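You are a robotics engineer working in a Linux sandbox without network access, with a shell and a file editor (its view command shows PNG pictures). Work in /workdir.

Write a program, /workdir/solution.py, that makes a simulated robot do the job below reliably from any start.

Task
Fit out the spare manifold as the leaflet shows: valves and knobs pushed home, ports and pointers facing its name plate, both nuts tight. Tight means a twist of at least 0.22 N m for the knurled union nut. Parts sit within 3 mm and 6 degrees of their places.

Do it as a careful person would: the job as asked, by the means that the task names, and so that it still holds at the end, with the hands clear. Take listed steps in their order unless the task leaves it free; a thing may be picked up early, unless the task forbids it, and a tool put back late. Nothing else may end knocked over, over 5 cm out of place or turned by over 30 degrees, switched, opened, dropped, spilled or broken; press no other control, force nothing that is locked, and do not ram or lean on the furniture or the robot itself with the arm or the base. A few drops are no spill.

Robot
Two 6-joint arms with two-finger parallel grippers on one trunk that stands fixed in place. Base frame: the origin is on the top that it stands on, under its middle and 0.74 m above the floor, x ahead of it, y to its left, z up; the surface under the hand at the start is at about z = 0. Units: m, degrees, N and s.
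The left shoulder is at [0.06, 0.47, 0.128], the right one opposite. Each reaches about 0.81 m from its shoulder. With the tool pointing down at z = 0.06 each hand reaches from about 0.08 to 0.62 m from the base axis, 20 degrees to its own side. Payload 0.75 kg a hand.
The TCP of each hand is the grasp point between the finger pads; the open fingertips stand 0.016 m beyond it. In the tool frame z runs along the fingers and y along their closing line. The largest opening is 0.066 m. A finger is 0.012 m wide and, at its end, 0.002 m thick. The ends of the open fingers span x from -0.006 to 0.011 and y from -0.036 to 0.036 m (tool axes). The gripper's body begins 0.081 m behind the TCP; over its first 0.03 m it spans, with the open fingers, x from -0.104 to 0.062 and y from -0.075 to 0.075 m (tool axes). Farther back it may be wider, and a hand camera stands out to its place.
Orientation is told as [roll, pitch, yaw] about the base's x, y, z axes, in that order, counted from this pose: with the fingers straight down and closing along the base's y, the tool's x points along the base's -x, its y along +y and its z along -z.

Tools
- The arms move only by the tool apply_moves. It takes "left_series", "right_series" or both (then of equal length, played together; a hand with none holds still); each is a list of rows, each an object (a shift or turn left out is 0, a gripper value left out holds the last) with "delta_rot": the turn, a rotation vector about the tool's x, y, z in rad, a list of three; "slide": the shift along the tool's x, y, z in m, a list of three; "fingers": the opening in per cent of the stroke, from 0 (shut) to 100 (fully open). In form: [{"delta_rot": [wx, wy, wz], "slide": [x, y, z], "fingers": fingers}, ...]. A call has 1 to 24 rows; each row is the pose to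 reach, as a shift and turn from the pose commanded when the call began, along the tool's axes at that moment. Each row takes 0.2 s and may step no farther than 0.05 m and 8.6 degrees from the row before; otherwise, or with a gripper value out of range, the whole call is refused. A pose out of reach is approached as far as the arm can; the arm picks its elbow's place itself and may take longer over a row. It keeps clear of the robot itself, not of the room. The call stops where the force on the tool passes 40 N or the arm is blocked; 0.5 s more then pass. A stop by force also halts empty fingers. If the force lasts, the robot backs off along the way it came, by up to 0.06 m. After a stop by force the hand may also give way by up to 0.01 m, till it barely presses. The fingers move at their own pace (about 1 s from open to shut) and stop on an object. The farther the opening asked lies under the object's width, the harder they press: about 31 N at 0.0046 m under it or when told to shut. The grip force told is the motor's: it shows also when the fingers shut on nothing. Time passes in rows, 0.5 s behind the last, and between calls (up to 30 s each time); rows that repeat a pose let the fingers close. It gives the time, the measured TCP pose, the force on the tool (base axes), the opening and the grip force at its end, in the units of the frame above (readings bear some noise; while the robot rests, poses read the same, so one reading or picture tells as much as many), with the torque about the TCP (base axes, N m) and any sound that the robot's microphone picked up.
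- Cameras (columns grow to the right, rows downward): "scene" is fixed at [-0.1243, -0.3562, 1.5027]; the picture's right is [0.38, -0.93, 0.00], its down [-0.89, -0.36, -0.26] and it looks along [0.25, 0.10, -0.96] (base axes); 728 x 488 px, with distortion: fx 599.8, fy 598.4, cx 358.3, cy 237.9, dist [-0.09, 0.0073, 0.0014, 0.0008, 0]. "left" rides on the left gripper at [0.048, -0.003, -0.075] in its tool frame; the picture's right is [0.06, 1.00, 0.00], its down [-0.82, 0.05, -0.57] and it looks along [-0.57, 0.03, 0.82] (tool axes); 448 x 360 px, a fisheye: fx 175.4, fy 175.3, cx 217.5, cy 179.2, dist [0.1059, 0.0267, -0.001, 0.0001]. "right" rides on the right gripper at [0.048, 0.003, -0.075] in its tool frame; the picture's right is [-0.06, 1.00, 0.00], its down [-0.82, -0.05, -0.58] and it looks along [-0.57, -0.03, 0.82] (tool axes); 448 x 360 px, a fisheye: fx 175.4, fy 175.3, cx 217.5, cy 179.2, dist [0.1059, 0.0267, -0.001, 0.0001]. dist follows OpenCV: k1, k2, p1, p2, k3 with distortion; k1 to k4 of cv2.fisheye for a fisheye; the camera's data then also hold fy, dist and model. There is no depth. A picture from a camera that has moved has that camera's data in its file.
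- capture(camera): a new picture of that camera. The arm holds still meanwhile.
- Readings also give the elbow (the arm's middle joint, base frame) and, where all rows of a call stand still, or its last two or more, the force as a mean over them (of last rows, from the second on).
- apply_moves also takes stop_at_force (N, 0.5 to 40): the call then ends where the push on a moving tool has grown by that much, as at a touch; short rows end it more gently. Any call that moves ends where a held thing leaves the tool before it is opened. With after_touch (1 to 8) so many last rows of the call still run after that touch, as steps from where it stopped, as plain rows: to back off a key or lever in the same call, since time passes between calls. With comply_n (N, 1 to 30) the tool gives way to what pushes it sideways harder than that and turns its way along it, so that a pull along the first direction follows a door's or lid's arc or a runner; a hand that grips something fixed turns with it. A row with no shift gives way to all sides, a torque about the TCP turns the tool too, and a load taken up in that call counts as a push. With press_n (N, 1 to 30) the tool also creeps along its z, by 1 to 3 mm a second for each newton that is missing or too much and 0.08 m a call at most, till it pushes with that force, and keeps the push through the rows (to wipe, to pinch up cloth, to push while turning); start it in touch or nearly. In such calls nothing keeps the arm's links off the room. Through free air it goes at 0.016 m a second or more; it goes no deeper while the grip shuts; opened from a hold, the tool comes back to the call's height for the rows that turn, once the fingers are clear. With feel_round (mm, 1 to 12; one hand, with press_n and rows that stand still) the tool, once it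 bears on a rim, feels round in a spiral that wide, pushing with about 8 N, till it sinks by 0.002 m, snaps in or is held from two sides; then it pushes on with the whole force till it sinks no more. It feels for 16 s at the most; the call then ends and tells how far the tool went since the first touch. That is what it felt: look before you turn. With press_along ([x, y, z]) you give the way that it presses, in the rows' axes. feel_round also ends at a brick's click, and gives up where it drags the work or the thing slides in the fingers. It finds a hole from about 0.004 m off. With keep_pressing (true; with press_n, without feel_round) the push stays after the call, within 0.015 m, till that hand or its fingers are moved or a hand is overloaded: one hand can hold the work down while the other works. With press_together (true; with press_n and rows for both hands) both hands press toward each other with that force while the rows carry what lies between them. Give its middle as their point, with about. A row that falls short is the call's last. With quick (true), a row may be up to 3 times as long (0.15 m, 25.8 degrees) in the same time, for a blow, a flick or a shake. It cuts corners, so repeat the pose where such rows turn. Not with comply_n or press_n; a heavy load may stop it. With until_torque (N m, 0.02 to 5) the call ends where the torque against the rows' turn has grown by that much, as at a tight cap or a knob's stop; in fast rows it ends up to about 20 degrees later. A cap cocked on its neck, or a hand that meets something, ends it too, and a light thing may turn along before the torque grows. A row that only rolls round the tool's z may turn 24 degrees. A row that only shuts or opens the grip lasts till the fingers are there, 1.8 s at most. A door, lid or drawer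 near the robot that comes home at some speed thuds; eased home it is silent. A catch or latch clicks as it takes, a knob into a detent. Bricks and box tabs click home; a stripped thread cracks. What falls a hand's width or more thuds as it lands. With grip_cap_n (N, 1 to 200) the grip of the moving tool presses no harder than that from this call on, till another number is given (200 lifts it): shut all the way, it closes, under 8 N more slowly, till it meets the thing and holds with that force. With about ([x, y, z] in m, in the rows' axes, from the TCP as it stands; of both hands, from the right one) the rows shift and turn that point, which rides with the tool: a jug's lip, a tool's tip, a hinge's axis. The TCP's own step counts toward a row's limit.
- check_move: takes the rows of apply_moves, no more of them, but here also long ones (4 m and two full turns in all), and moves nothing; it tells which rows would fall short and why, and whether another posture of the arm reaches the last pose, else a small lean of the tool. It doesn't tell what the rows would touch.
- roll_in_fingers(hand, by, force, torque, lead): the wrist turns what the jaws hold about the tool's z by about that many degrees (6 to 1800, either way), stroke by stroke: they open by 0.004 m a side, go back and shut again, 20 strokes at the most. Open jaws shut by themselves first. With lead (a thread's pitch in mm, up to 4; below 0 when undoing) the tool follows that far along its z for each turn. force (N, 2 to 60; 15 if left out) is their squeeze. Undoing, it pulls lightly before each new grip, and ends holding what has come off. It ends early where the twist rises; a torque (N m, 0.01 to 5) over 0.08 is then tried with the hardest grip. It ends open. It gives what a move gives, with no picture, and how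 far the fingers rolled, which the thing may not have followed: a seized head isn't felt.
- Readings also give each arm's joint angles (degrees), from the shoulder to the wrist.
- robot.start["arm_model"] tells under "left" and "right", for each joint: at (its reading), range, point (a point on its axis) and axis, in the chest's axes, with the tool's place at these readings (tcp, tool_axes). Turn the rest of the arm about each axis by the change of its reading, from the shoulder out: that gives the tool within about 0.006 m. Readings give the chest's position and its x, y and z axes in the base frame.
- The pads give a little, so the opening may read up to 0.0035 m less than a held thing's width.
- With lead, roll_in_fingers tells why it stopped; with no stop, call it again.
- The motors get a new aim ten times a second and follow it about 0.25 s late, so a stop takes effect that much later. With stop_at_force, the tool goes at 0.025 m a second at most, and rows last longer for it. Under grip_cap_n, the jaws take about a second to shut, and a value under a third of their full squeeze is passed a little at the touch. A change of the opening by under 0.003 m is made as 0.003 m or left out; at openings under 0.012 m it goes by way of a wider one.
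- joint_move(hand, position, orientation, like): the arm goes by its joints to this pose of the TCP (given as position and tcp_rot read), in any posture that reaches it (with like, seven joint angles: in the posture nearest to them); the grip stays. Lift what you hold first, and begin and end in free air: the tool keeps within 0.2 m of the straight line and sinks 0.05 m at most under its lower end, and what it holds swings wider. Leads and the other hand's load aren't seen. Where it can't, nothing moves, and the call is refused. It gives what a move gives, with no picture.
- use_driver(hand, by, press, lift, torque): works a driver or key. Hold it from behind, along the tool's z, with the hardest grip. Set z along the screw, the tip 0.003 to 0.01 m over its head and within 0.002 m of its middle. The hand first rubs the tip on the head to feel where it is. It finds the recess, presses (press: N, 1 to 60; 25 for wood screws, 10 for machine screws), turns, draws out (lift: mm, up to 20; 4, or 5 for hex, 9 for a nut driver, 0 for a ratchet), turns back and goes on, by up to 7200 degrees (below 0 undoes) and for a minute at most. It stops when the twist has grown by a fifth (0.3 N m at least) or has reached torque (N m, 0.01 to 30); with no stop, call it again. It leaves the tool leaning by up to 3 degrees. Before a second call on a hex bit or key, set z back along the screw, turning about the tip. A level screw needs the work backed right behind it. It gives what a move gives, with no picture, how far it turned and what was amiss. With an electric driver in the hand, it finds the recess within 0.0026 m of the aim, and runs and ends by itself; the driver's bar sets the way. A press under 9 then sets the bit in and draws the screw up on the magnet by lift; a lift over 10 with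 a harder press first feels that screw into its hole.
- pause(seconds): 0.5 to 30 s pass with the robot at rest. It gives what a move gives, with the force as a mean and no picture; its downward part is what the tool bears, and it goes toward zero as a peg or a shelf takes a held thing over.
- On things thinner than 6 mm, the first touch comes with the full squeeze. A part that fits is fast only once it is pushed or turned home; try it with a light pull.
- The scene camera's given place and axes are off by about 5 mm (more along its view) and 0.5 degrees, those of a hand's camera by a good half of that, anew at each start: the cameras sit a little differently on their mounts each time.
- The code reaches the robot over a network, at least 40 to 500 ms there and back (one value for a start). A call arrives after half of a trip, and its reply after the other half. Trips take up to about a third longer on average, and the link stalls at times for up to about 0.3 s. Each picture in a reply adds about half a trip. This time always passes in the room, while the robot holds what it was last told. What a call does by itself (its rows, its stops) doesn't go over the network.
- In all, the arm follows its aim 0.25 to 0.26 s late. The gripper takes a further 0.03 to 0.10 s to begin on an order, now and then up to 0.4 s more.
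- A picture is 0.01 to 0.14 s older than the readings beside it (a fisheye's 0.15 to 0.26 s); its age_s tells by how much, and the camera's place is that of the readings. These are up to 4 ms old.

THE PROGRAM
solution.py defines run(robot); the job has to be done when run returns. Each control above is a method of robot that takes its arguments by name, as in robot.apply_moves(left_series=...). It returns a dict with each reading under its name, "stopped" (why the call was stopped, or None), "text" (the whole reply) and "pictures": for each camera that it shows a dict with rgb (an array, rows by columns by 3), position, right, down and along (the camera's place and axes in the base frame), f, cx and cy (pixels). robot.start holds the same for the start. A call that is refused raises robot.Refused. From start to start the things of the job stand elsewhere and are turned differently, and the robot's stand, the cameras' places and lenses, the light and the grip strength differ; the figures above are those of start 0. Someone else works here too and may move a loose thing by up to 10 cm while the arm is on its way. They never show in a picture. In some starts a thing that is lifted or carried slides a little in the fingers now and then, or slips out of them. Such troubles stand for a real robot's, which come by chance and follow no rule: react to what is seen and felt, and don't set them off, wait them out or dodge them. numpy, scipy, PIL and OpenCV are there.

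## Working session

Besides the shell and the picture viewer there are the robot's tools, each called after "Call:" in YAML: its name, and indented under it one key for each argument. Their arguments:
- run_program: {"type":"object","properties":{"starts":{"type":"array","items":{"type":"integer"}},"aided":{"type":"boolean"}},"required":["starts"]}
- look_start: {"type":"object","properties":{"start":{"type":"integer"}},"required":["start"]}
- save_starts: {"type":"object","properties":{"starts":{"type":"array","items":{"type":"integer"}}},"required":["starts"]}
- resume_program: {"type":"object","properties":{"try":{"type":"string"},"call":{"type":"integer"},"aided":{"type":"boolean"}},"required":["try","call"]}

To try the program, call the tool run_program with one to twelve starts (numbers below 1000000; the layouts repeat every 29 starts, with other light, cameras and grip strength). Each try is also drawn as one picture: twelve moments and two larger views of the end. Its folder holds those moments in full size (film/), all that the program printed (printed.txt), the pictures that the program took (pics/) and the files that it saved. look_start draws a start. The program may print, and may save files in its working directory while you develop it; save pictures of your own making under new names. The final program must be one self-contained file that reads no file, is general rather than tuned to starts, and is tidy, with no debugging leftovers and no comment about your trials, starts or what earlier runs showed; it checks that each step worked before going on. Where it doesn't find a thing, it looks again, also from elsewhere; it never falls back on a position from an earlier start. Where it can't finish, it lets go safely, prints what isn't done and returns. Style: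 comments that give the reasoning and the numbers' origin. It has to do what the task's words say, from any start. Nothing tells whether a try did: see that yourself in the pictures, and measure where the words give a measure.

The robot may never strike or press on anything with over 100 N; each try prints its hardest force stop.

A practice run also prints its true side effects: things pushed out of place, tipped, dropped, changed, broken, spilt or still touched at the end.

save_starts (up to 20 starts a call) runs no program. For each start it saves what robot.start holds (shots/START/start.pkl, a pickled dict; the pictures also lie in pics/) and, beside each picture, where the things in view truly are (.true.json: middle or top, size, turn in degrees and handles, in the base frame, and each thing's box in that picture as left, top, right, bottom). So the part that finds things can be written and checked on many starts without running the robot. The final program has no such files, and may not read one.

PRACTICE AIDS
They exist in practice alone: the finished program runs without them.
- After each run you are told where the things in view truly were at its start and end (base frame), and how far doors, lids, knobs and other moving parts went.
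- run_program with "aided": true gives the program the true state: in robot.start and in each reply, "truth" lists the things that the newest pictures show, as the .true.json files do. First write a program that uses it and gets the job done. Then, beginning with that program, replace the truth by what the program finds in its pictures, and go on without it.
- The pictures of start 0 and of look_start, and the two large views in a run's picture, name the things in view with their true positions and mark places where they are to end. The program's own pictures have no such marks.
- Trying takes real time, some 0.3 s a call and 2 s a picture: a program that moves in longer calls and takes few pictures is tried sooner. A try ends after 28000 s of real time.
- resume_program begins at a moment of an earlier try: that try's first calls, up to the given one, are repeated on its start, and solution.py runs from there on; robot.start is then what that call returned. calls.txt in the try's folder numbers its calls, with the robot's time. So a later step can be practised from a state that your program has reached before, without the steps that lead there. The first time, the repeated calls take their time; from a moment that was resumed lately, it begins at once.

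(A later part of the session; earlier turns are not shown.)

```bash
cd /workdir; cat src/a_geom.py src/b_shape.py src/c_parts.py
```

```text
"""Fit out the spare manifold as its leaflet shows: centring rings on both ports, the hose nipple on the left one and the
blanking plug on the right, a union nut screwed tight over each; then four Y valves on the spigots and a knob in each valve,
all pushed home with their ports and pointers towards the name plate.

The arms' readings are off by degrees, while the parts fit to a millimetre. So everything is measured in the hand cameras'
pictures, by fitting the edges of simple shapes to them; the manifold itself serves to calibrate the arms. A part is seen
before it is taken, in the fingers, and again on its seat, and each next step follows from what was last seen.
"""

import functools
import itertools

import cv2
import numpy as np

cv2.setNumThreads(1)

MM = 1e-3
DEG = np.pi / 180
EX, EY, EZ = np.eye(3)


# ---------------------------------------------------------------------------------------------
# Geometry. A pose is a 4 x 4 matrix; a step is a shift and a rotation vector, six numbers.
# ---------------------------------------------------------------------------------------------

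def norm(v):
    return np.linalg.norm(v, axis=-1)


def unit(v):
    return v / np.maximum(norm(v), 1e-12)[..., None]


def rot(vector):
    """The rotation matrix of a rotation vector."""
    return cv2.Rodrigues(np.asarray(vector, float))[0]


def sine_vector(R):
    """The axis of a rotation times the sine of its angle."""
    return (R[..., [2, 0, 1], [1, 2, 0]] - R[..., [1, 2, 0], [2, 0, 1]]) / 2


def rotvec(R):
    """The rotation vector of a rotation matrix."""
    angle = np.arctan2(norm(sine_vector(R)), (np.trace(R) - 1) / 2)
    return unit(sine_vector(R)) * angle if angle < 3 else cv2.Rodrigues(np.array(R))[0].ravel()


def about(axis, angles):
    """Rotations about x, y or z (0, 1, 2) for an array of angles."""
    R = np.zeros(np.shape(angles) + (3, 3))
    i, j = (axis + 1) % 3, (axis + 2) % 3
    R[..., axis, axis] = 1
    R[..., i, i] = R[..., j, j] = np.cos(angles)
    R[..., j, i], R[..., i, j] = np.sin(angles), -np.sin(angles)
    return R


def pose(R=np.eye(3), p=(0, 0, 0)):
    """A pose, or an array of them."""
    T = np.zeros(np.broadcast_shapes(np.shape(R)[:-2], np.shape(p)[:-1]) + (4, 4))
    T[..., :3, :3], T[..., :3, 3], T[..., 3, 3] = R, p, 1
    return T


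def shift(x=0.0, y=0.0, z=0.0):
    return pose(p=np.stack(np.broadcast_arrays(x, y, z), -1))


def yaw(angles):
    return pose(about(2, angles))


def pitch(angles):
    return pose(about(1, angles))


def inv(T):
    R = np.swapaxes(T[..., :3, :3], -1, -2)
    return pose(R, -(R @ T[..., :3, 3:])[..., 0])


def apply(T, points):
    """Points given in the axes of pose T, in the outer axes."""
    return np.asarray(points) @ T[:3, :3].T + T[:3, 3]


def nudged(T, step):
    """T after a step in its own axes."""
    return T @ pose(rot(step[3:]), step[:3])


def step_between(A, B):
    """The step for which nudged(A, step) is B."""
    D = inv(A) @ B
    return np.r_[D[:3, 3], rotvec(D[:3, :3])]


def carry(T):
    """The matrix that turns a step in the axes of pose T into the same motion in the outer axes."""
    R, p = T[:3, :3], T[:3, 3]
    return np.block([[R, np.cross(np.eye(3), p) @ R], [np.zeros((3, 3)), R]])


def spread_of(mm, degrees):
    """Six standard deviations of a step."""
    return np.r_[np.broadcast_to(mm, 3) * MM, np.broadcast_to(degrees, 3) * DEG]


def known_to(mm, degrees, T=np.eye(4)):
    """The information matrix of a thing at pose T whose place is known so well in the outer axes."""
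    return carry(T).T @ np.diag(spread_of(mm, degrees) ** -2) @ carry(T)


def swing(a, b):
    """The smallest rotation that takes direction a to direction b."""
    normal = np.cross(a, b)
    if norm(normal) < 1e-9:
        return np.eye(3) if a @ b > 0 else rot(unit(np.cross(a, EX if abs(a[0]) < 0.9 else EY)) * np.pi)
    return rot(unit(normal) * np.arctan2(norm(normal), a @ b))


def angle_between(a, b):
    return np.arctan2(norm(np.cross(a, b)), np.sum(a * b, -1))


def wrap(angle):
    return (angle + np.pi) % (2 * np.pi) - np.pi


def heading(v):
    return np.arctan2(v[..., 1], v[..., 0])


def ramp(x, low, high):
    """0 at low, rising to 1 at high."""
    return np.clip((x - low) / (high - low), 0, 1)
# ---------------------------------------------------------------------------------------------
# Shapes: unions of cone frusta and boxes, which can tell their visible edges and what they hide.
# ---------------------------------------------------------------------------------------------

STEEL, DARK, RED, BLUE, CREAM = range(5)   # paints


class Shape:
    """Built from sizes in mm; everything it returns is in m, in the shape's own axes."""

    def __init__(self, spacing=1.0):
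        self.spacing = spacing
        self.cones = np.zeros((0, 17))     # rotation (9), origin (3), r0, z0, r1, z1, paint
        self.boxes = np.zeros((0, 7))      # middle (3), half sizes (3), paint
        self.marks = np.zeros((0, 13))     # fixed edge points: place, tangent, two face normals, paint

    def _mark(self, points, tangents, normal_a, normal_b, paint):
        columns = np.broadcast_arrays(points * MM, tangents, normal_a, normal_b)
        self.marks = np.vstack([self.marks, np.c_[np.hstack(columns), np.full(len(points), paint)]])
        return self

    def circle(self, r, z, at=(0, 0, 0), R=np.eye(3), normals=((0, 1), (0, 1)), paint=STEEL):
        """A round edge; normals are those of its two faces as (outward, upward)."""
        n = max(8, int(2 * np.pi * r / self.spacing))
        phi = np.arange(n) * 2 * np.pi / n
        out = np.c_[np.cos(phi), np.sin(phi), np.zeros(n)] @ R.T
        faces = [a * out + b * R[:, 2] for a, b in normals]
        return self._mark(at + r * out + z * R[:, 2], np.cross(R[:, 2], out), *faces, paint)

    def line(self, a, b, normal_a=EZ, normal_b=EZ, paint=STEEL):
        a, b = np.array(a, float), np.array(b, float)
        n = max(2, int(norm(b - a) / self.spacing))
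        return self._mark(a + (np.arange(n)[:, None] + 0.5) / n * (b - a), unit(b - a), normal_a, normal_b, paint)

    def rectangle(self, low, high, z):
        corners = [(low[0], low[1], z), (high[0], low[1], z), (high[0], high[1], z), (low[0], high[1], z)]
        for a, b in zip(corners, corners[1:] + corners[:1]):
            self.line(a, b)
        return self

    def lathe(self, profile, at=(0, 0, 0), R=np.eye(3), paint=STEEL):
        """A turned body about z from (radius, height) corners, listed from the bottom up."""
        corners = np.array([(0, profile[0][1]), *profile, (0, profile[-1][1])], float)
        normals = unit(np.diff(corners, axis=0)[:, ::-1] * [1, -1])
        for i, (r, z) in enumerate(corners[1:-1]):
            self.circle(r, z, at, R, normals[i:i + 2], paint)
        for a, b in zip(corners, corners[1:]):
            if b[1] > a[1]:
                self.cones = np.vstack([self.cones, np.r_[R.ravel(), np.r_[at, a, b] * MM, paint]])
        return self

    def rod(self, a, b, r):
        return self.lathe([(r, 0), (r, norm(b - a))], a, swing(EZ, unit(b - a)))

    def bulk(self, low, high, paint=STEEL):
        """A box that takes up room but shows no edges."""
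        self.boxes = np.vstack([self.boxes, np.r_[np.add(low, high) / 2 * MM, np.subtract(high, low) / 2 * MM, paint]])
        return self

    def box(self, low, high, paint=STEEL):
        middle, half = np.add(low, high) / 2, np.subtract(high, low) / 2
        for along, u, v in ((EX, EY, EZ), (EY, EZ, EX), (EZ, EX, EY)):
            for su, sv in itertools.product((1, -1), repeat=2):
                c = middle + (su * u + sv * v) * half
                self.line(c - along * half, c + along * half, su * u, sv * v, paint)
        return self.bulk(low, high, paint)

    def _frusta(self):
        return self.cones[:, :9].reshape(-1, 3, 3), self.cones[:, 9:12], *self.cones[:, 12:].T

    def _outlines(self, eye):
        """Points on the lines along which the frusta turn away from the eye."""
        R, origin, r0, z0, r1, z1, paint = self._frusta()
        e = np.einsum('mij,mi->mj', R, eye - origin)
        slope = (r1 - r0) / (z1 - z0)
        cosine = (r0 + slope * (e[:, 2] - z0)) / np.maximum(np.hypot(e[:, 0], e[:, 1]), 1e-9)
        counts = np.where(abs(cosine) < 0.98, np.round((z1 - z0) / (self.spacing * MM)), 0).astype(int)
        m = np.repeat(np.arange(len(counts)), counts)
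        part = (np.arange(len(m)) - (np.cumsum(counts) - counts)[m] + 0.5) / counts[m]
        m, part, side = np.r_[m, m], np.r_[part, part], np.repeat([1, -1], len(m))
        phi = heading(e[m]) + side * np.arccos(cosine[m])
        out, up = np.cos(phi)[:, None] * R[m, :, 0] + np.sin(phi)[:, None] * R[m, :, 1], R[m, :, 2]
        rise, k = (part * (z1 - z0)[m])[:, None], slope[m, None]
        points = origin[m] + (r0[m, None] + k * rise) * out + (z0[m, None] + rise) * up
        return points, unit(up + k * out), unit(out - k * up), paint[m]

    def edges(self, eye):
        """Edge points that face the eye: places, tangents, outward normals (0 at creases), paints."""
        P, a, b = self.marks[:, :3], self.marks[:, 6:9], self.marks[:, 9:12]
        sight = unit(eye - P)
        fa, fb = np.sum(a * sight, 1), np.sum(b * sight, 1)
        outline = fa * fb < 0
        # A blunt crease, or one on a dark thing, shows too little contrast to be of use.
        crisp = (np.sum(a * b, 1) < 0.65) & (self.marks[:, 12] != DARK)
        keep = (np.maximum(fa, fb) > 0) & (outline | crisp | np.all(a == b, 1))
        paint = np.where(np.maximum(fa, fb) < 0.4, STEEL, self.marks[:, 12])       # at a grazing angle any paint shines like steel
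        fixed = P[keep], self.marks[keep, 3:6], ((a + b) * outline[:, None])[keep], paint[keep]
        return [np.concatenate(pair) for pair in zip(fixed, self._outlines(eye))]

    def depths(self, eye, directions, grow=0.0):
        """How far along each ray it enters each frustum and box, grown by that much; inf for a miss."""
        R, origin, r0, z0, r1, z1, _ = self._frusta()
        ex, ey, ez = np.einsum('mij,mi->jm', R, eye - origin)
        dx, dy, dz = (directions @ R[:, :, i].T for i in range(3))
        dz = np.where(abs(dz) < 1e-9, 1e-9, dz)
        ta, tb = (z0 - max(grow, 0) - ez) / dz, (z1 + max(grow, 0) - ez) / dz
        near, away = np.maximum(np.minimum(ta, tb), 0), np.maximum(ta, tb)
        slope = (r1 - r0) / (z1 - z0)
        radius, widening = r0 + grow + slope * (ez - z0), slope * dz
        # Inside the endless cone, a t^2 + 2 b t + c is negative.
        a, b = dx * dx + dy * dy - widening ** 2, dx * ex + dy * ey - radius * widening
        c = ex * ex + ey * ey - radius ** 2
        root = b * b - a * c
        side = np.where(root > 0, c / (np.sqrt(abs(root)) - b + 1e-15), -1)
        entry = np.where((a * near + 2 * b) * near + c < 0, near, side)
        found = [np.where((near <= entry) & (entry < away), entry, np.inf)]
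        safe = np.where(abs(directions) < 1e-9, 1e-9, directions)
        for box in self.boxes:
            middle, half = (box[:3] - eye) / safe, (box[3:6] + grow) / abs(safe)
            entry = np.maximum((middle - half).max(1), 0)
            found.append(np.where(entry < (middle + half).min(1), entry, np.inf))
        return np.column_stack(found)

    def paints_seen(self, eye, directions):
        """The paint that each ray meets first; -1 for a miss."""
        depths = self.depths(eye, directions)
        paints = np.r_[self.cones[:, -1], self.boxes[:, -1]].astype(int)
        return np.where(np.isfinite(depths.min(1)), paints[depths.argmin(1)], -1)

    def distances(self, points):
        """How far each point lies outside each frustum and box (below 0: inside)."""
        R, origin, r0, z0, r1, z1, _ = self._frusta()
        x, y, z = (points @ R[:, :, i].T - np.sum(origin * R[:, :, i], 1) for i in range(3))
        out, up, dr, dz = np.sqrt(x * x + y * y) - r0, z - z0, r1 - r0, z1 - z0
        along = np.clip((out * dr + up * dz) / (dr * dr + dz * dz), 0, 1)
        aside, past = out - along * dr, np.maximum(-up, up - dz)
        to_side, to_end = aside ** 2 + (up - along * dz) ** 2, np.maximum(out - dr * (2 * up > dz), 0) ** 2 + past ** 2
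        found = [np.sqrt(np.minimum(to_side, to_end)) * np.where((aside < 0) & (past < 0), -1, 1)]
        for box in self.boxes:
            beyond = abs(points - box[:3]) - box[3:6]
            found.append(norm(np.maximum(beyond, 0)) + np.minimum(beyond.max(1), 0))
        return np.column_stack(found)

    def bounds(self):
        """The middle and the half sizes of a box round the shape."""
        middles, halves = self.boxes[:, :3], self.boxes[:, 3:6]
        points = np.vstack([self.marks[:, :3], middles - halves, middles + halves])
        return (points.min(0) + points.max(0)) / 2, np.ptp(points, axis=0) / 2

    def skin(self):
        """Points spread over the shape's surface, some 7 mm apart, each with its paint."""
        found = []
        for R, origin, r0, z0, r1, z1, paint in zip(*self._frusta()):
            for part in np.linspace(0, 1, int((z1 - z0) / (9 * MM)) + 2):
                r, z = r0 + part * (r1 - r0), z0 + part * (z1 - z0)
                found += [(*(origin + R @ (r * np.cos(phi), r * np.sin(phi), z)), paint) for phi in np.arange(12) * 30 * DEG]
        for box in self.boxes:
            found += [(*(box[:3] + box[3:6] * signs), box[6]) for signs in itertools.product((-1, 0, 1), repeat=3)]
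        found = np.array(found)
        found = found[self.distances(found[:, :3]).min(1) > -0.5 * MM]
        return found[np.unique(np.round(found[:, :3] / (4 * MM)), axis=0, return_index=True)[1]]


class Squashed(Shape):
    """A shape as it looks when pressed to that share of its width, along a direction through a point."""

    def __init__(self, shape, point, direction, share):
        vars(self).update(vars(shape))
        A = np.eye(3) - (1 - share) * np.outer(direction, direction)
        self.press = pose(A, point - A @ point)
        self.undo = np.linalg.inv(self.press)

    def edges(self, eye):
        points, tangents, outward, paint = super().edges(apply(self.undo, eye))
        return apply(self.press, points), tangents @ self.press[:3, :3], outward, paint

    def depths(self, eye, directions, grow=0.0):
        return super().depths(apply(self.undo, eye), directions @ self.undo[:3, :3], grow)


class Thing:
    """A shape at a pose."""

    def __init__(self, kind, shape, T):
        self.kind, self.shape, self.pose = kind, shape, T
        self.failed = []                       # the tool's turns in the grasps that went wrong where it lies
        self.troubles, self.looked_after = 0, False

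    @property
    def middle(self):
        return apply(self.pose, self.shape.bounds[0])

    @property
    def radius(self):
        return norm(self.shape.bounds[1])

    @property
    def skin(self):
        return apply(self.pose, self.shape.skin[:, :3])

    def at(self, T):
        return Thing(self.kind, self.shape, T)


def first_hits(things, eye, rays, grow=0.0):
    """How far along each ray the nearest of the things lies; inf where it meets none."""
    found = np.full(len(rays), np.inf)
    for thing in things:
        way, radius = thing.middle - eye, thing.radius + 2 * abs(grow)
        near = np.flatnonzero(way @ way - np.maximum(rays @ way, 0) ** 2 < radius ** 2)
        if len(near):
            R = thing.pose[:3, :3]
            depths = thing.shape.depths((eye - thing.pose[:3, 3]) @ R, rays[near] @ R, grow)
            found[near] = np.minimum(found[near], depths.min(1, initial=np.inf))
    return found


def hidden(things, eye, points, grow=0.0):
    """Which of the points the things hide from the eye."""
    return first_hits(things, eye, unit(points - eye), grow) < norm(points - eye) - 0.8 * MM


def gaps(spheres, things, bench=True):
    """How far each point, or sphere (x, y, z, radius), is from the things and the bench top, up to 20 mm."""
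    flat = spheres.reshape(-1, spheres.shape[-1])
    centres, radii = np.ascontiguousarray(flat[:, :3]), flat[:, 3:].sum(1)
    found = np.minimum(centres[:, 2] - radii if bench else np.ones(len(flat)), 20 * MM)
    for thing in things:
        middle, half = thing.shape.bounds
        R, origin = thing.pose[:3, :3], thing.pose[:3, 3]
        near = np.arange(len(flat))
        for axis in (2, 0, 1):
            along = centres[near] @ R[:, axis] - origin @ R[:, axis]
            near = near[abs(along - middle[axis]) - half[axis] - radii[near] < found[near]]
        if len(near):
            distances = thing.shape.distances((centres[near] - origin) @ R).min(1)
            found[near] = np.minimum(found[near], distances - radii[near])
    return found.reshape(spheres.shape[:-1])
# ---------------------------------------------------------------------------------------------
# The things of the job, in mm, as measured in close pictures. The bench frame has its origin
# under the middle of the manifold, y along it to the left, and the name plate towards -x.
# ---------------------------------------------------------------------------------------------

PORT_Y, PORT_TOP = 162.1, 90.0
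SPIGOT_YS, COLLAR_TOP = (96, 32, -32, -96), 65.7
VALVE_LENGTH, STEM_LENGTH, HEAD_HEIGHT = 78, 21, 17.9
SIDE_PORT = shift(z=38 * MM) @ pitch(63.1 * DEG)      # a valve's, in its own axes; it slants up towards +x


def make_manifold():
    s = Shape(1.5).box((-44.3, -195.3, 0), (44.3, 195.3, 5.2), DARK).rectangle((-41.3, -65.1), (-28.7, 65.1), 5.6)
    s.lathe([(19.8, -187.5), (23.9, -182.4), (23.9, 182.4), (19.8, 187.5)], (0, 0, 38), about(0, -np.pi / 2))
    for side in (1, -1):
        s.box((-28, side * 129.2 - 8.2, 5.2), (28, side * 129.2 + 8.2, 35.5), DARK)
        at = (0, side * PORT_Y, 0)
        s.lathe([(13.7, 50), (13.7, 74.6), (14, 74.6), (14, PORT_TOP)], at).circle(9.2, PORT_TOP, at)
        s.circle(2.7, 5.2, (34, side * 183.2, 0)).circle(2.7, 5.2, (-34, side * 183.2, 0))     # screws
    for y in SPIGOT_YS:
        s.lathe([(10.55, 50), (10.55, COLLAR_TOP), (6.27, COLLAR_TOP), (6.27, 85.5), (4.2, 88.3)], (0, y, 0))
    return s


def make_parts():
    ring = Shape(0.7).lathe([(7, -6), (7.6, -5.4), (7.6, 5.4), (7, 6)]).circle(5.7, 6).circle(5.7, -6, normals=((0, -1),) * 2)
    ring.lathe([(9, -2.5), (11.6, -2), (13, -0.6), (13, 0.6), (11.6, 2), (9, 2.5)], paint=RED)
    plug = Shape(0.7).lathe([(13.5, 0), (13.5, 5.9), (6.95, 5.9), (6.95, 39), (6, 40)], paint=RED)
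    barbs = [(6.8, 15), (6.2, 22), (6.8, 22), (6.2, 29), (6.8, 29), (5.9, 40)]
    nipple = Shape(0.7).lathe([(13.5, 0), (13.5, 5.8), (6.8, 5.8), *barbs]).circle(3.7, 40)
    nut = Shape(0.7).lathe([(20, 0), (20, 23), (18, 25)], paint=BLUE).circle(8.5, 25, paint=BLUE)
    nut.circle(14.5, 0, normals=((0, -1),) * 2, paint=BLUE)
    valve = Shape(1).lathe([(15, 0), (15, VALVE_LENGTH)], paint=DARK)
    valve.lathe([(14, 0), (14, 51.9)], SIDE_PORT[:3, 3] / MM, SIDE_PORT[:3, :3], DARK)
    knob = Shape(0.7).lathe([(3.8, -STEM_LENGTH), (4.8, -20), (4.8, 0), (14.55, 0), (14.55, 12.7), (10.1, HEAD_HEIGHT)], paint=CREAM)
    knob.box((10, -2.9, 1.5), (25.5, 2.9, 16.8), RED)                               # the pointer, towards +x
    return {'ring': ring, 'plug': plug, 'nipple': nipple, 'nut': nut, 'valve': valve, 'knob': knob}


def make_scenery():
    """What else stands on the bench, each with how far it is searched to either side from there (mm in x and y, degrees)."""
    fittings = Shape(2).box((-125, -62, 0), (125, 62, 6)).box((23, -54.5, 6), (114, 54.5, 28.5))
    for y in (30, -30):
        fittings.lathe([(12, 6), (12, 15)], (-6, y, 0))
    pins = Shape(2).box((-110, -80, 0), (110, 80, 6))
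    for x, y in itertools.product((-72, 28), (36, -36)):
        pins.lathe([(6, 6), (6, 21.5)], (x, y, 0))
    trap = Shape(2).box((-50, -86, 0), (50, 86, 6), DARK).box((-12, -58, 103), (12, 58, 115)).bulk((-36, -78, 6), (36, 78, 45))
    trap.bulk((-30, -50, 45), (30, 50, 100))
    for y in (44, -44):
        trap.lathe([(15, 115), (15, 133)], (0, y, 0), paint=DARK)
    # A leaflet's own z is its sheet's normal; the sheet leans back by 36 degrees over a stand.
    leaflet = Shape(3).rectangle((0, -210), (297, 210), 0).bulk((0, -210, -160), (327, 210, -0.5))
    leaning = pitch(-54 * DEG)
    return [(Thing('board', fittings, shift(0.055, 0.29)), (30, 40, 6)),
            (Thing('board', pins, shift(0.07, -0.32)), (90, 60, 15)),
            (Thing('cartridge', Shape(1.5).lathe([(20, 0), (20, 55)]), shift(0, 0.42)), (15, 30, 1)),
            (Thing('trap', trap, shift(0, 0.57)), (15, 30, 4)),
            (Thing('leaflet', leaflet, shift(0.235, -0.01) @ leaning), (0, 160, 2.5)),
            (Thing('leaflet', leaflet, shift(0.24, 0.57) @ leaning), (0, 60, 2.5))]


MANIFOLD, SHAPES = Thing('manifold', make_manifold(), np.eye(4)), make_parts()
```

```bash
cd /workdir; cat src/d_view.py src/f_room.py
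```

```text
# ---------------------------------------------------------------------------------------------
# Pictures, and fitting a shape's edges to them.
# ---------------------------------------------------------------------------------------------

class View:
    """One picture with its lens. pose is the camera's: x right, y down, z along the view."""

    def __init__(self, picture):
        self.rgb = picture['rgb']
        u, _, v = np.linalg.svd(np.array([picture['right'], picture['down'], picture['along']], float).T)
        self.pose = pose(u @ v, picture['position'])
        self.focal = np.array([picture['f'], picture['fy']], np.float32)
        self.centre = np.array([picture['cx'], picture['cy']], np.float32)
        self.dist = [float(k) for k in picture['dist']]
        self.fisheye = picture['model'] == 'fisheye'
        self.arms = []                                           # the arms as they stood in it
        self.clear = np.zeros(self.rgb.shape[:2], np.uint8)      # 1 where the room can be seen
        self.clear[3:-3, 3:-3] = 1
        if self.fisheye:                                         # black beyond 228 px from the middle
            rows, columns = np.indices(self.clear.shape)
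            self.clear[np.hypot(columns - self.centre[0], rows - self.centre[1]) > 218] = 0

    @property
    def eye(self):
        return self.pose[:3, 3]

    def pixels(self, X):
        """Where points given in the camera's axes show."""
        x, y, z, k = X[..., 0], X[..., 1], X[..., 2], self.dist
        if self.fisheye:
            r = np.maximum(np.sqrt(x * x + y * y), 1e-9)
            t = np.arctan2(r, z)
            s = t * t
            scale = t * (1 + s * (k[0] + s * (k[1] + s * (k[2] + s * k[3])))) / r
            a, b = x * scale, y * scale
        else:
            x, y = x / z, y / z
            s = x * x + y * y
            scale = 1 + s * (k[0] + s * (k[1] + s * k[4]))
            a = x * scale + 2 * k[2] * x * y + k[3] * (s + 2 * x * x)
            b = y * scale + 2 * k[3] * x * y + k[2] * (s + 2 * y * y)
        return np.stack([a, b], -1) * self.focal + self.centre

    def project(self, points):
        return self.pixels(apply(inv(self.pose), points))

    def rays(self, uv):
        """The directions, in the room, in which these pixels look."""
        m = (np.asarray(uv, float) - self.centre) / self.focal
        if self.fisheye:
            r = np.maximum(norm(m), 1e-9)[..., None]
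            t = np.linspace(0, 1.5, 300)
            t = np.interp(r, t * np.polyval([*self.dist[3::-1], 1], t * t), t)
            X = np.concatenate([m / r * np.sin(t), np.cos(t)], -1)
        else:
            X = np.concatenate([m, np.ones_like(m[..., :1])], -1)
            for _ in range(6):
                X[..., :2] += m - (self.pixels(X) - self.centre) / self.focal
        return unit(X) @ self.pose[:3, :3].T

    def shows(self, uv):
        return sample(self.clear, uv, cv2.INTER_NEAREST) > 0

    @functools.lru_cache(maxsize=6)
    def slopes(self):
        """The slopes of the light across and down, and the gain that turns them into grey levels.
        The lens blurs light, not grey levels, so only the squared picture is steepest at an edge's true place."""
        light = cv2.GaussianBlur(np.square(self.rgb, dtype=np.float32), (0, 0), 0.6)
        gain = 0.5 / np.sqrt(light @ np.full(3, 1 / 3, np.float32) + 100)
        return cv2.Scharr(light, -1, 1, 0, scale=1 / 32), cv2.Scharr(light, -1, 0, 1, scale=1 / 32), gain

    def tones(self):
        """Logarithms of red over green, blue over green and brightness, counted from the grey bench."""
        r, g, b = cv2.split(np.log(cv2.GaussianBlur(self.rgb.astype(np.float32), (0, 0), 0.5) + 6))
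        bright = (self.clear > 0) & (g >= np.percentile(g[self.clear > 0][::7], 40))
        # The colour casts stay within these bounds; the blue board and the green table don't.
        grey = bright & (abs(b - r) < 0.27) & (r + b - 2 * g > -0.2)
        return [tone - np.median(tone[grey if grey.any() else bright][::7]) for tone in (r - g, b - g, g)]

    def paints(self):
        """For each paint and pixel, how well the two agree (0 to 255); steel has no colour of its own."""
        red, blue, light = self.tones()
        is_red = ramp(red, 0.15, 0.35) * ramp(blue + 1.3 * red, -0.2, 0)
        is_blue = ramp(blue - red, 0.55, 0.75)
        is_cream = ramp(-blue, 0.06, 0.13) * ramp(blue, -0.7, -0.5) * ramp(red, -0.1, -0.04) * (1 - is_red)
        is_dark = ramp(-light, 0.7, 1.1) * ramp(abs(blue - red), 0.35, 0.2)
        layers = [is_dark, is_red, is_blue, is_cream]
        return (255 * np.array([1 - np.max(layers, 0), *layers])).astype(np.uint8)

    def paint_at(self, paint, uv):
        return sample(self.paints[paint], uv) / np.float32(255)


def sample(image, uv, how=cv2.INTER_LINEAR):
    """The image's values at an array of pixel places of any shape; 0 outside."""
    flat = np.asarray(uv, np.float32).reshape(-1, 2)
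    padded = np.zeros((len(flat) // 256 + 1, 256, 2), np.float32)
    padded.reshape(-1, 2)[:len(flat)] = flat.clip(-9, 9999)
    values = cv2.remap(image, padded, None, how).reshape(-1, *image.shape[2:])
    return values[:len(flat)].reshape(np.shape(uv)[:-1] + image.shape[2:])


class Edges:
    """The edges of a thing that a view should show, and the image edges near each."""

    def __init__(self, view, thing, others=(), gap=2.0):
        self.view, self.to_camera = view, inv(view.pose) @ thing.pose
        P, tangents, outward, paint = thing.shape.edges(inv(self.to_camera)[:3, 3])
        uv, in_room = view.pixels(apply(self.to_camera, P)), apply(thing.pose, P)
        keep = np.flatnonzero(view.shows(uv))
        keep = keep[~hidden([thing], view.eye, in_room[keep], -0.25 * MM)]
        keep = keep[np.unique(np.floor(uv[keep] / gap) @ [1, 4096], return_index=True)[1]]
        keep = keep[~hidden([*others, *view.arms], view.eye, in_room[keep], 1.2 * MM)]
        self.points, self.paint, self.uv = P[keep], paint[keep].astype(int), uv[keep]
        self.outline = np.any(outward[keep] != 0, 1)
        # How each point's pixel moves with the point, along the thing's three axes.
        moved = view.pixels(apply(self.to_camera, self.points[:, None] + 1e-5 * np.eye(3)))
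        motion = (moved - self.uv[:, None]) / 1e-5
        self.normals = unit(np.einsum('ni,nij->nj', tangents[keep], motion))[:, ::-1] * [1, -1]
        across = np.einsum('nij,nj->ni', motion, self.normals)
        side = np.where(np.sum(across * outward[keep], 1) < 0, -1, 1)[:, None]
        self.normals *= side
        self.jacobian = np.c_[across, np.cross(self.points, across)] * side    # px across the edge for a unit step

    def search(self, reach, count=4):
        """The strongest image edges within reach across each edge: offsets (px) and strengths (0 to 1)."""
        offsets = np.arange(-reach - 0.5, reach + 0.75, 0.5)
        uv = self.uv[:, None] + offsets[:, None] * self.normals[:, None]
        gx, gy, gain = (sample(image, uv, cv2.INTER_CUBIC) for image in self.view.slopes())
        across = np.sum((gx * self.normals[:, :1, None] + gy * self.normals[:, 1:, None]) ** 2, -1) / 3
        aligned = across / (np.sum(gx * gx + gy * gy, -1) / 3 + 1e-6)
        g = np.sqrt(across)
        before, here, after = g[:, :-2], g[:, 1:-1], g[:, 2:]
        # Grain makes slopes of 1 to 2 grey levels a pixel; from 10 on an edge counts nearly in full.
        contrast = (here * gain[:, 1:-1]) ** 2
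        strength = contrast / (contrast + 5.0 ** 2) * aligned[:, 1:-1] ** 3
        strength *= (here >= before) & (here > after) & self.view.shows(uv[:, 1:-1])
        places = offsets[1:-1] + 0.25 * (before - after) / np.minimum(before - 2 * here + after, -1e-6)
        best = np.argsort(-strength, 1)[:, :count]
        strength = np.take_along_axis(strength, best, 1)
        return np.where(strength > 0, np.take_along_axis(places, best, 1), 0), strength

    def by_colour(self, offsets):
        """Rates image edges: a painted part's outline has that paint inside, and less of it outside."""
        weights = np.ones(offsets.shape)
        for paint in set(self.paint[self.outline]) - {STEEL}:
            these = self.outline & (self.paint == paint)
            uv, normals = self.uv[these, None], self.normals[these, None]
            inside, outside = (self.view.paint_at(paint, uv + (offsets[these, :, None] + px) * normals) for px in (-1.7, 2.2))
            weights[these] = 0.1 + 0.9 * ramp(inside - outside, 0, 0.4)
        return weights


EDGE_NOISE = 1.2   # px; some 0.3 px at each point, but neighbours err alike


def fit(views, thing, stiffness, reaches=(8, 4, 2), others=(), prior=None):
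    """A copy of the thing, moved till its edges lie on those of the pictures.

    stiffness is the information matrix of the pose prior (the thing's if left out), in its own axes.
    The copy tells the count of its edge points, the share of them that found an edge, and the pictures' information matrix.
    """
    prior = thing.pose if prior is None else prior
    thing = thing.at(thing.pose)
    for reach in reaches:
        thing.count, thing.share, thing.information, gathered = 0, 0.0, np.zeros((6, 6)), []
        for view in views:
            edges = Edges(view, thing, others, gap=2.0 if reach < 5 else 3.0)
            if len(edges.points) >= 8:
                offsets, strength = edges.search(reach)
                if thing.kind in SHAPES:
                    strength *= edges.by_colour(offsets)
                gathered.append((edges.jacobian, offsets, strength))
        if not gathered:
            break
        J, offsets, strength = (np.concatenate(arrays) for arrays in zip(*gathered))
        pull, step = stiffness @ step_between(thing.pose, prior), np.zeros(6)
        # Each point is drawn to the image edges near it, within a window that narrows as the pose settles.
        for sigma in np.geomspace(reach / 2, max(0.5, reach / 5), 8):
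            likely = strength * np.exp(-0.5 * ((offsets - (J @ step)[:, None]) / sigma) ** 2)
            total = likely.sum(1)
            found, sure = (likely * offsets).sum(1) / (total + 1e-12), total / (total + 0.12)
            weight = sure / max(EDGE_NOISE, sigma) ** 2
            thing.information = J.T @ (J * weight[:, None])
            step = np.linalg.solve(thing.information + stiffness, J.T @ (weight * found) + pull)
        thing.pose, thing.count, thing.share = nudged(thing.pose, step), len(sure), sure.mean()
    return thing


@functools.lru_cache(maxsize=3)
def edge_maps(view):
    """For eight directions, how near each pixel is to an edge across that direction."""
    gx, gy, gain = view.slopes()
    xx, xy, yy = ((a * b) @ np.full(3, 1 / 3, np.float32) * gain ** 2 for a, b in ((gx, gx), (gx, gy), (gy, gy)))
    maps = []
    for phi in np.arange(8) * np.pi / 8:
        c, s = np.float32(np.cos(phi)), np.float32(np.sin(phi))
        across = c * c * xx + 2 * c * s * xy + s * s * yy
        strength = across / (across + 6.0 ** 2) * np.square(np.square(across / (xx + yy + 1e-6))) * view.clear
        maps.append(cv2.GaussianBlur(cv2.dilate(strength, np.ones((3, 3))), (0, 0), 2))
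    return np.array(maps)


def sweep(views, thing, pivot, spread, others=(), count=3000):
    """Copies of the thing worth fitting, best first: it is tried at random steps of that spread in the axes of pivot."""
    prepared = []
    for view in views:
        edges = Edges(view, thing, others, gap=7.0)
        bins = np.round(heading(edges.normals) * 8 / np.pi).astype(int) % 8
        # Long parallel edges would outvote the few that fix the place along them.
        weight = (np.bincount(bins, minlength=8)[bins] + 10.0) ** -0.5
        prepared.append((view, apply(inv(pivot) @ thing.pose, edges.points), bins, weight, edge_maps(view)))

    def rate(steps):
        poses = pose(about(2, steps[:, 5]) @ about(1, steps[:, 4]) @ about(0, steps[:, 3]), steps[:, :3])
        score = 0
        for view, points, bins, weight, maps in prepared:
            T = (inv(view.pose) @ pivot @ poses).astype(np.float32)
            uv = view.pixels(points.astype(np.float32) @ T[:, :3, :3].transpose(0, 2, 1) + T[:, None, :3, 3])
            uv = np.round(uv.clip(0, np.float32(maps.shape[:0:-1]) - 1)).astype(int)
            score = score + maps[bins, uv[..., 1], uv[..., 0]] @ weight
        return score, poses

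    random = np.random.default_rng(0)
    steps = random.normal(size=(count, 6)) * spread
    steps = steps[np.argsort(-np.concatenate([rate(some)[0] for some in np.array_split(steps, count // 500)]))[:8]]
    for scale in (0.25, 0.12, 0.06):
        tries = steps[:, None] + random.normal(size=(len(steps), 60, 6)) * spread * scale
        tries[:, 0] = steps
        steps = tries[np.arange(len(steps)), rate(tries.reshape(-1, 6))[0].reshape(len(steps), -1).argmax(1)]
    scores, poses = rate(steps)
    return [thing.at(pivot @ T @ inv(pivot) @ thing.pose) for T in poses[np.argsort(-scores)]]


def best_of(fitted):
    return max(fitted, key=lambda thing: thing.share)


def loosely(thing, mm, degrees):
    """The information matrix for a thing whose middle and turn are known so well in the room's axes."""
    return known_to(mm, degrees, shift(*-thing.middle) @ thing.pose)
# ---------------------------------------------------------------------------------------------
# The room: what stands where, ways through it, and places to look from.
# ---------------------------------------------------------------------------------------------

class Trouble(Exception):
    """A step did not work out; the job goes on from what can then be seen."""


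# Where a hand may go first, and come from last, on its way: outward from the shoulder, to its left, and up.
# The low ones bring a load out from under the side ports of the fitted valves.
DETOURS = [(0, 0, 0.04), (-0.01, 0, 0.08), (-0.03, 0, 0.13), (-0.07, 0, 0.18), (-0.13, 0, 0.22), (0.08, 0, 0.15), (-0.1, 0, 0.08),
           *((out, side * way, up) for out, side, up in ((-0.06, 0.13, 0.17), (0.03, 0.13, 0.17), (0, 0.08, 0.03), (-0.06, 0.06, 0.02))
             for way in (-1, 1))]


def raised(q, detour):
    """The joint angles with the hand so displaced, as far as their ranges allow."""
    return np.clip(inverse(shift(*about(2, q[0]) @ detour) @ forward(q)), LOWEST, HIGHEST)


def as_load(part):
    return None if part is None else np.c_[part.skin, np.full(len(part.skin), MM)]


# Directions for the tool to look in: every 45 degrees about its z, at slants up to 54 degrees.
OUTLOOKS = np.array([yaw(towards) @ pitch(np.pi - slant * DEG) @ yaw(spin)
                     for slant in (0, 18, 36, 54) for towards in np.arange(12 if slant else 1) * 30 * DEG
                     for spin in np.arange(8) * 45 * DEG])
SIGHT = unit(np.array([-0.2, 0, 1]))           # in tool axes, a line from the camera that passes clear of the fingertips


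class Room:
    """Both arms and all that stands on the bench. One arm works at a time, while the other is parked."""

    def __init__(self, robot):
        self.link = Link(robot)
        self.arms = [Arm(self.link, name) for name in ('left', 'right')]
        self.fixed, self.parts = [], []          # the manifold, the scenery and the robot's stand; the job's parts
        self.working = None                      # the arm that isn't parked
        self.fallen = None                       # a part that has slipped out, where it was last held
        self.searches = 0                        # how often the bench has been gone over for what is missing now
        self.random = np.random.default_rng(0)

    def things(self, *without):
        return [thing for thing in self.fixed + self.parts if thing not in without]

    def other(self, arm):
        return self.arms[arm is self.arms[0]]

    def park(self, arm):
        self.travel(arm, inverse(PARKED))
        self.working = None

    def route(self, arm, goal, width):
        """Joint angles to go through to the goal: straight there, or with either end raised first."""
        things = self.things() + [self.other(arm).body(with_hand=True)]
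        load = as_load(arm.load)
        ends = np.array([arm.q, goal])
        places, room = forward(ends)[:, :3, 3], arm.room_at(ends, width, things, load)

        @functools.cache
        def spare(a, b):
            """The least that a leg leaves beyond the 12 mm wanted; near its ends less will do."""
            q = between(np.array(a), np.array(b), 0.012, 4 * DEG)
            away = norm(forward(q)[:, None, :3, 3] - places)
            wanted = np.minimum((room - 0.3 * abs(room) - MM + 0.15 * away).min(1), 0.012)
            return (arm.room_at(q, width, things, load) - wanted).min()

        starts, goals = ([tuple(q)] + [tuple(raised(q, detour)) for detour in DETOURS] for q in ends)
        ways = [(starts[0], a, b, goals[0]) for a in starts for b in goals]
        ways.sort(key=lambda way: (abs(np.diff(way, axis=0)) @ [0.3, 1, 1, 0.1, 0.1, 0.05]).sum())
        for least in (0, -0.006):
            for way in ways:
                if all(spare(way[i], way[i + 1]) >= least for i in (0, 2, 1)):
                    return [np.array(q) for before, q in zip(way, way[1:]) if q != before]
        raise Trouble(f'the {arm.name} arm finds no way')

    def travel(self, arm, goal, width=None, rest=0):
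        """Take the arm to these joint angles; each leg is a call of its own, so that no corner is cut."""
        if self.working not in (None, arm):
            self.park(self.working)
        self.working = arm
        width = None if arm.load else width
        legs = self.route(arm, goal, max(arm.width, width or 0))
        for q in legs:
            if arm.swing_to(q, width=width, rest=rest if q is legs[-1] else 0):
                raise Trouble(f'the {arm.name} arm was stopped on its way')

    def viewpoint(self, arm, point, distance, unlike=(), slant=0.0):
        """Joint angles for a free sight of the point, near that slant and from another side than the views in unlike."""
        sights = OUTLOOKS[:, :3, :3] @ SIGHT
        eyes = point - distance * sights
        tools = pose(p=eyes) @ OUTLOOKS @ shift(*-arm.mount[:3, 3])
        q = arm.solve(tools)
        cost = strain(q) + 2 * abs(angle_between(sights, -EZ) - slant) + 0.25 * abs(q - arm.q).max(1)
        cost[tools[:, 2, 3] < 0.07] = np.inf     # stay above all that may lie there unseen
        for view in unlike:
            cost += 3 * ramp(angle_between(sights, point - view.eye), 40 * DEG, 10 * DEG)
        things = self.things() + [self.other(arm).body(with_hand=True)] * (self.working in (None, arm))
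        # What lies at the point itself doesn't count as hiding it.
        screens = [thing for thing in self.things() if thing.kind != 'unexplored' and norm(thing.middle - point) > 0.02]
        order = np.argsort(cost)[:min(np.isfinite(cost).sum(), 96)]
        for some in np.array_split(order, len(order) // 12 + 1):
            for i in some[arm.room_at(q[some], FULL_OPENING, things, as_load(arm.load)) > 0.012]:
                if not hidden(screens, eyes[i], point[None] - 0.02 * sights[i], 4 * MM)[0]:
                    return q[i], cost[i]
        return None, np.inf

    def look(self, arm):
        """A picture from the hand; where the manifold shows in it, that corrects the arm's calibration."""
        view = arm.look()
        view.arms.append(self.other(arm).body(with_hand=True))
        others = self.parts + ([arm.load.at(arm.tool @ arm.load.pose)] if arm.load else [])
        if len(Edges(view, MANIFOLD, others, gap=7.0).points) < 30:
            return view
        # Till it is calibrated, the camera may be off by 6 degrees, or 20 px.
        tries = sweep([view], MANIFOLD, view.pose, spread_of(8, 3.5))[:3] if len(arm.sightings) < 4 else [MANIFOLD]
        seen = best_of(fit([view], guess, known_to(20, 6), (6, 3, 2), others) for guess in tries)
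        if seen.share > 0.45:
            arm.calibrate(view, seen)
            arm.local = inv(fit([view], MANIFOLD, known_to(0.8, 0.25, inv(view.pose)), (3, 2), others).pose)
            view.pose = arm.local @ view.pose
        return view

    def look_at(self, point, distance, arms=None, unlike=(), slant=0.0):
        """A picture of the point from whichever of the arms has the best sight of it; None if none has any."""
        options = [(arm, *self.viewpoint(arm, point, distance, unlike, slant)) for arm in arms or self.arms]
        arm, q, _ = min(options, key=lambda option: option[2] + 0.7 * (option[0] is not self.working))
        if q is None:
            return None
        self.travel(arm, q, FULL_OPENING, rest=1)
        return self.look(arm)
```

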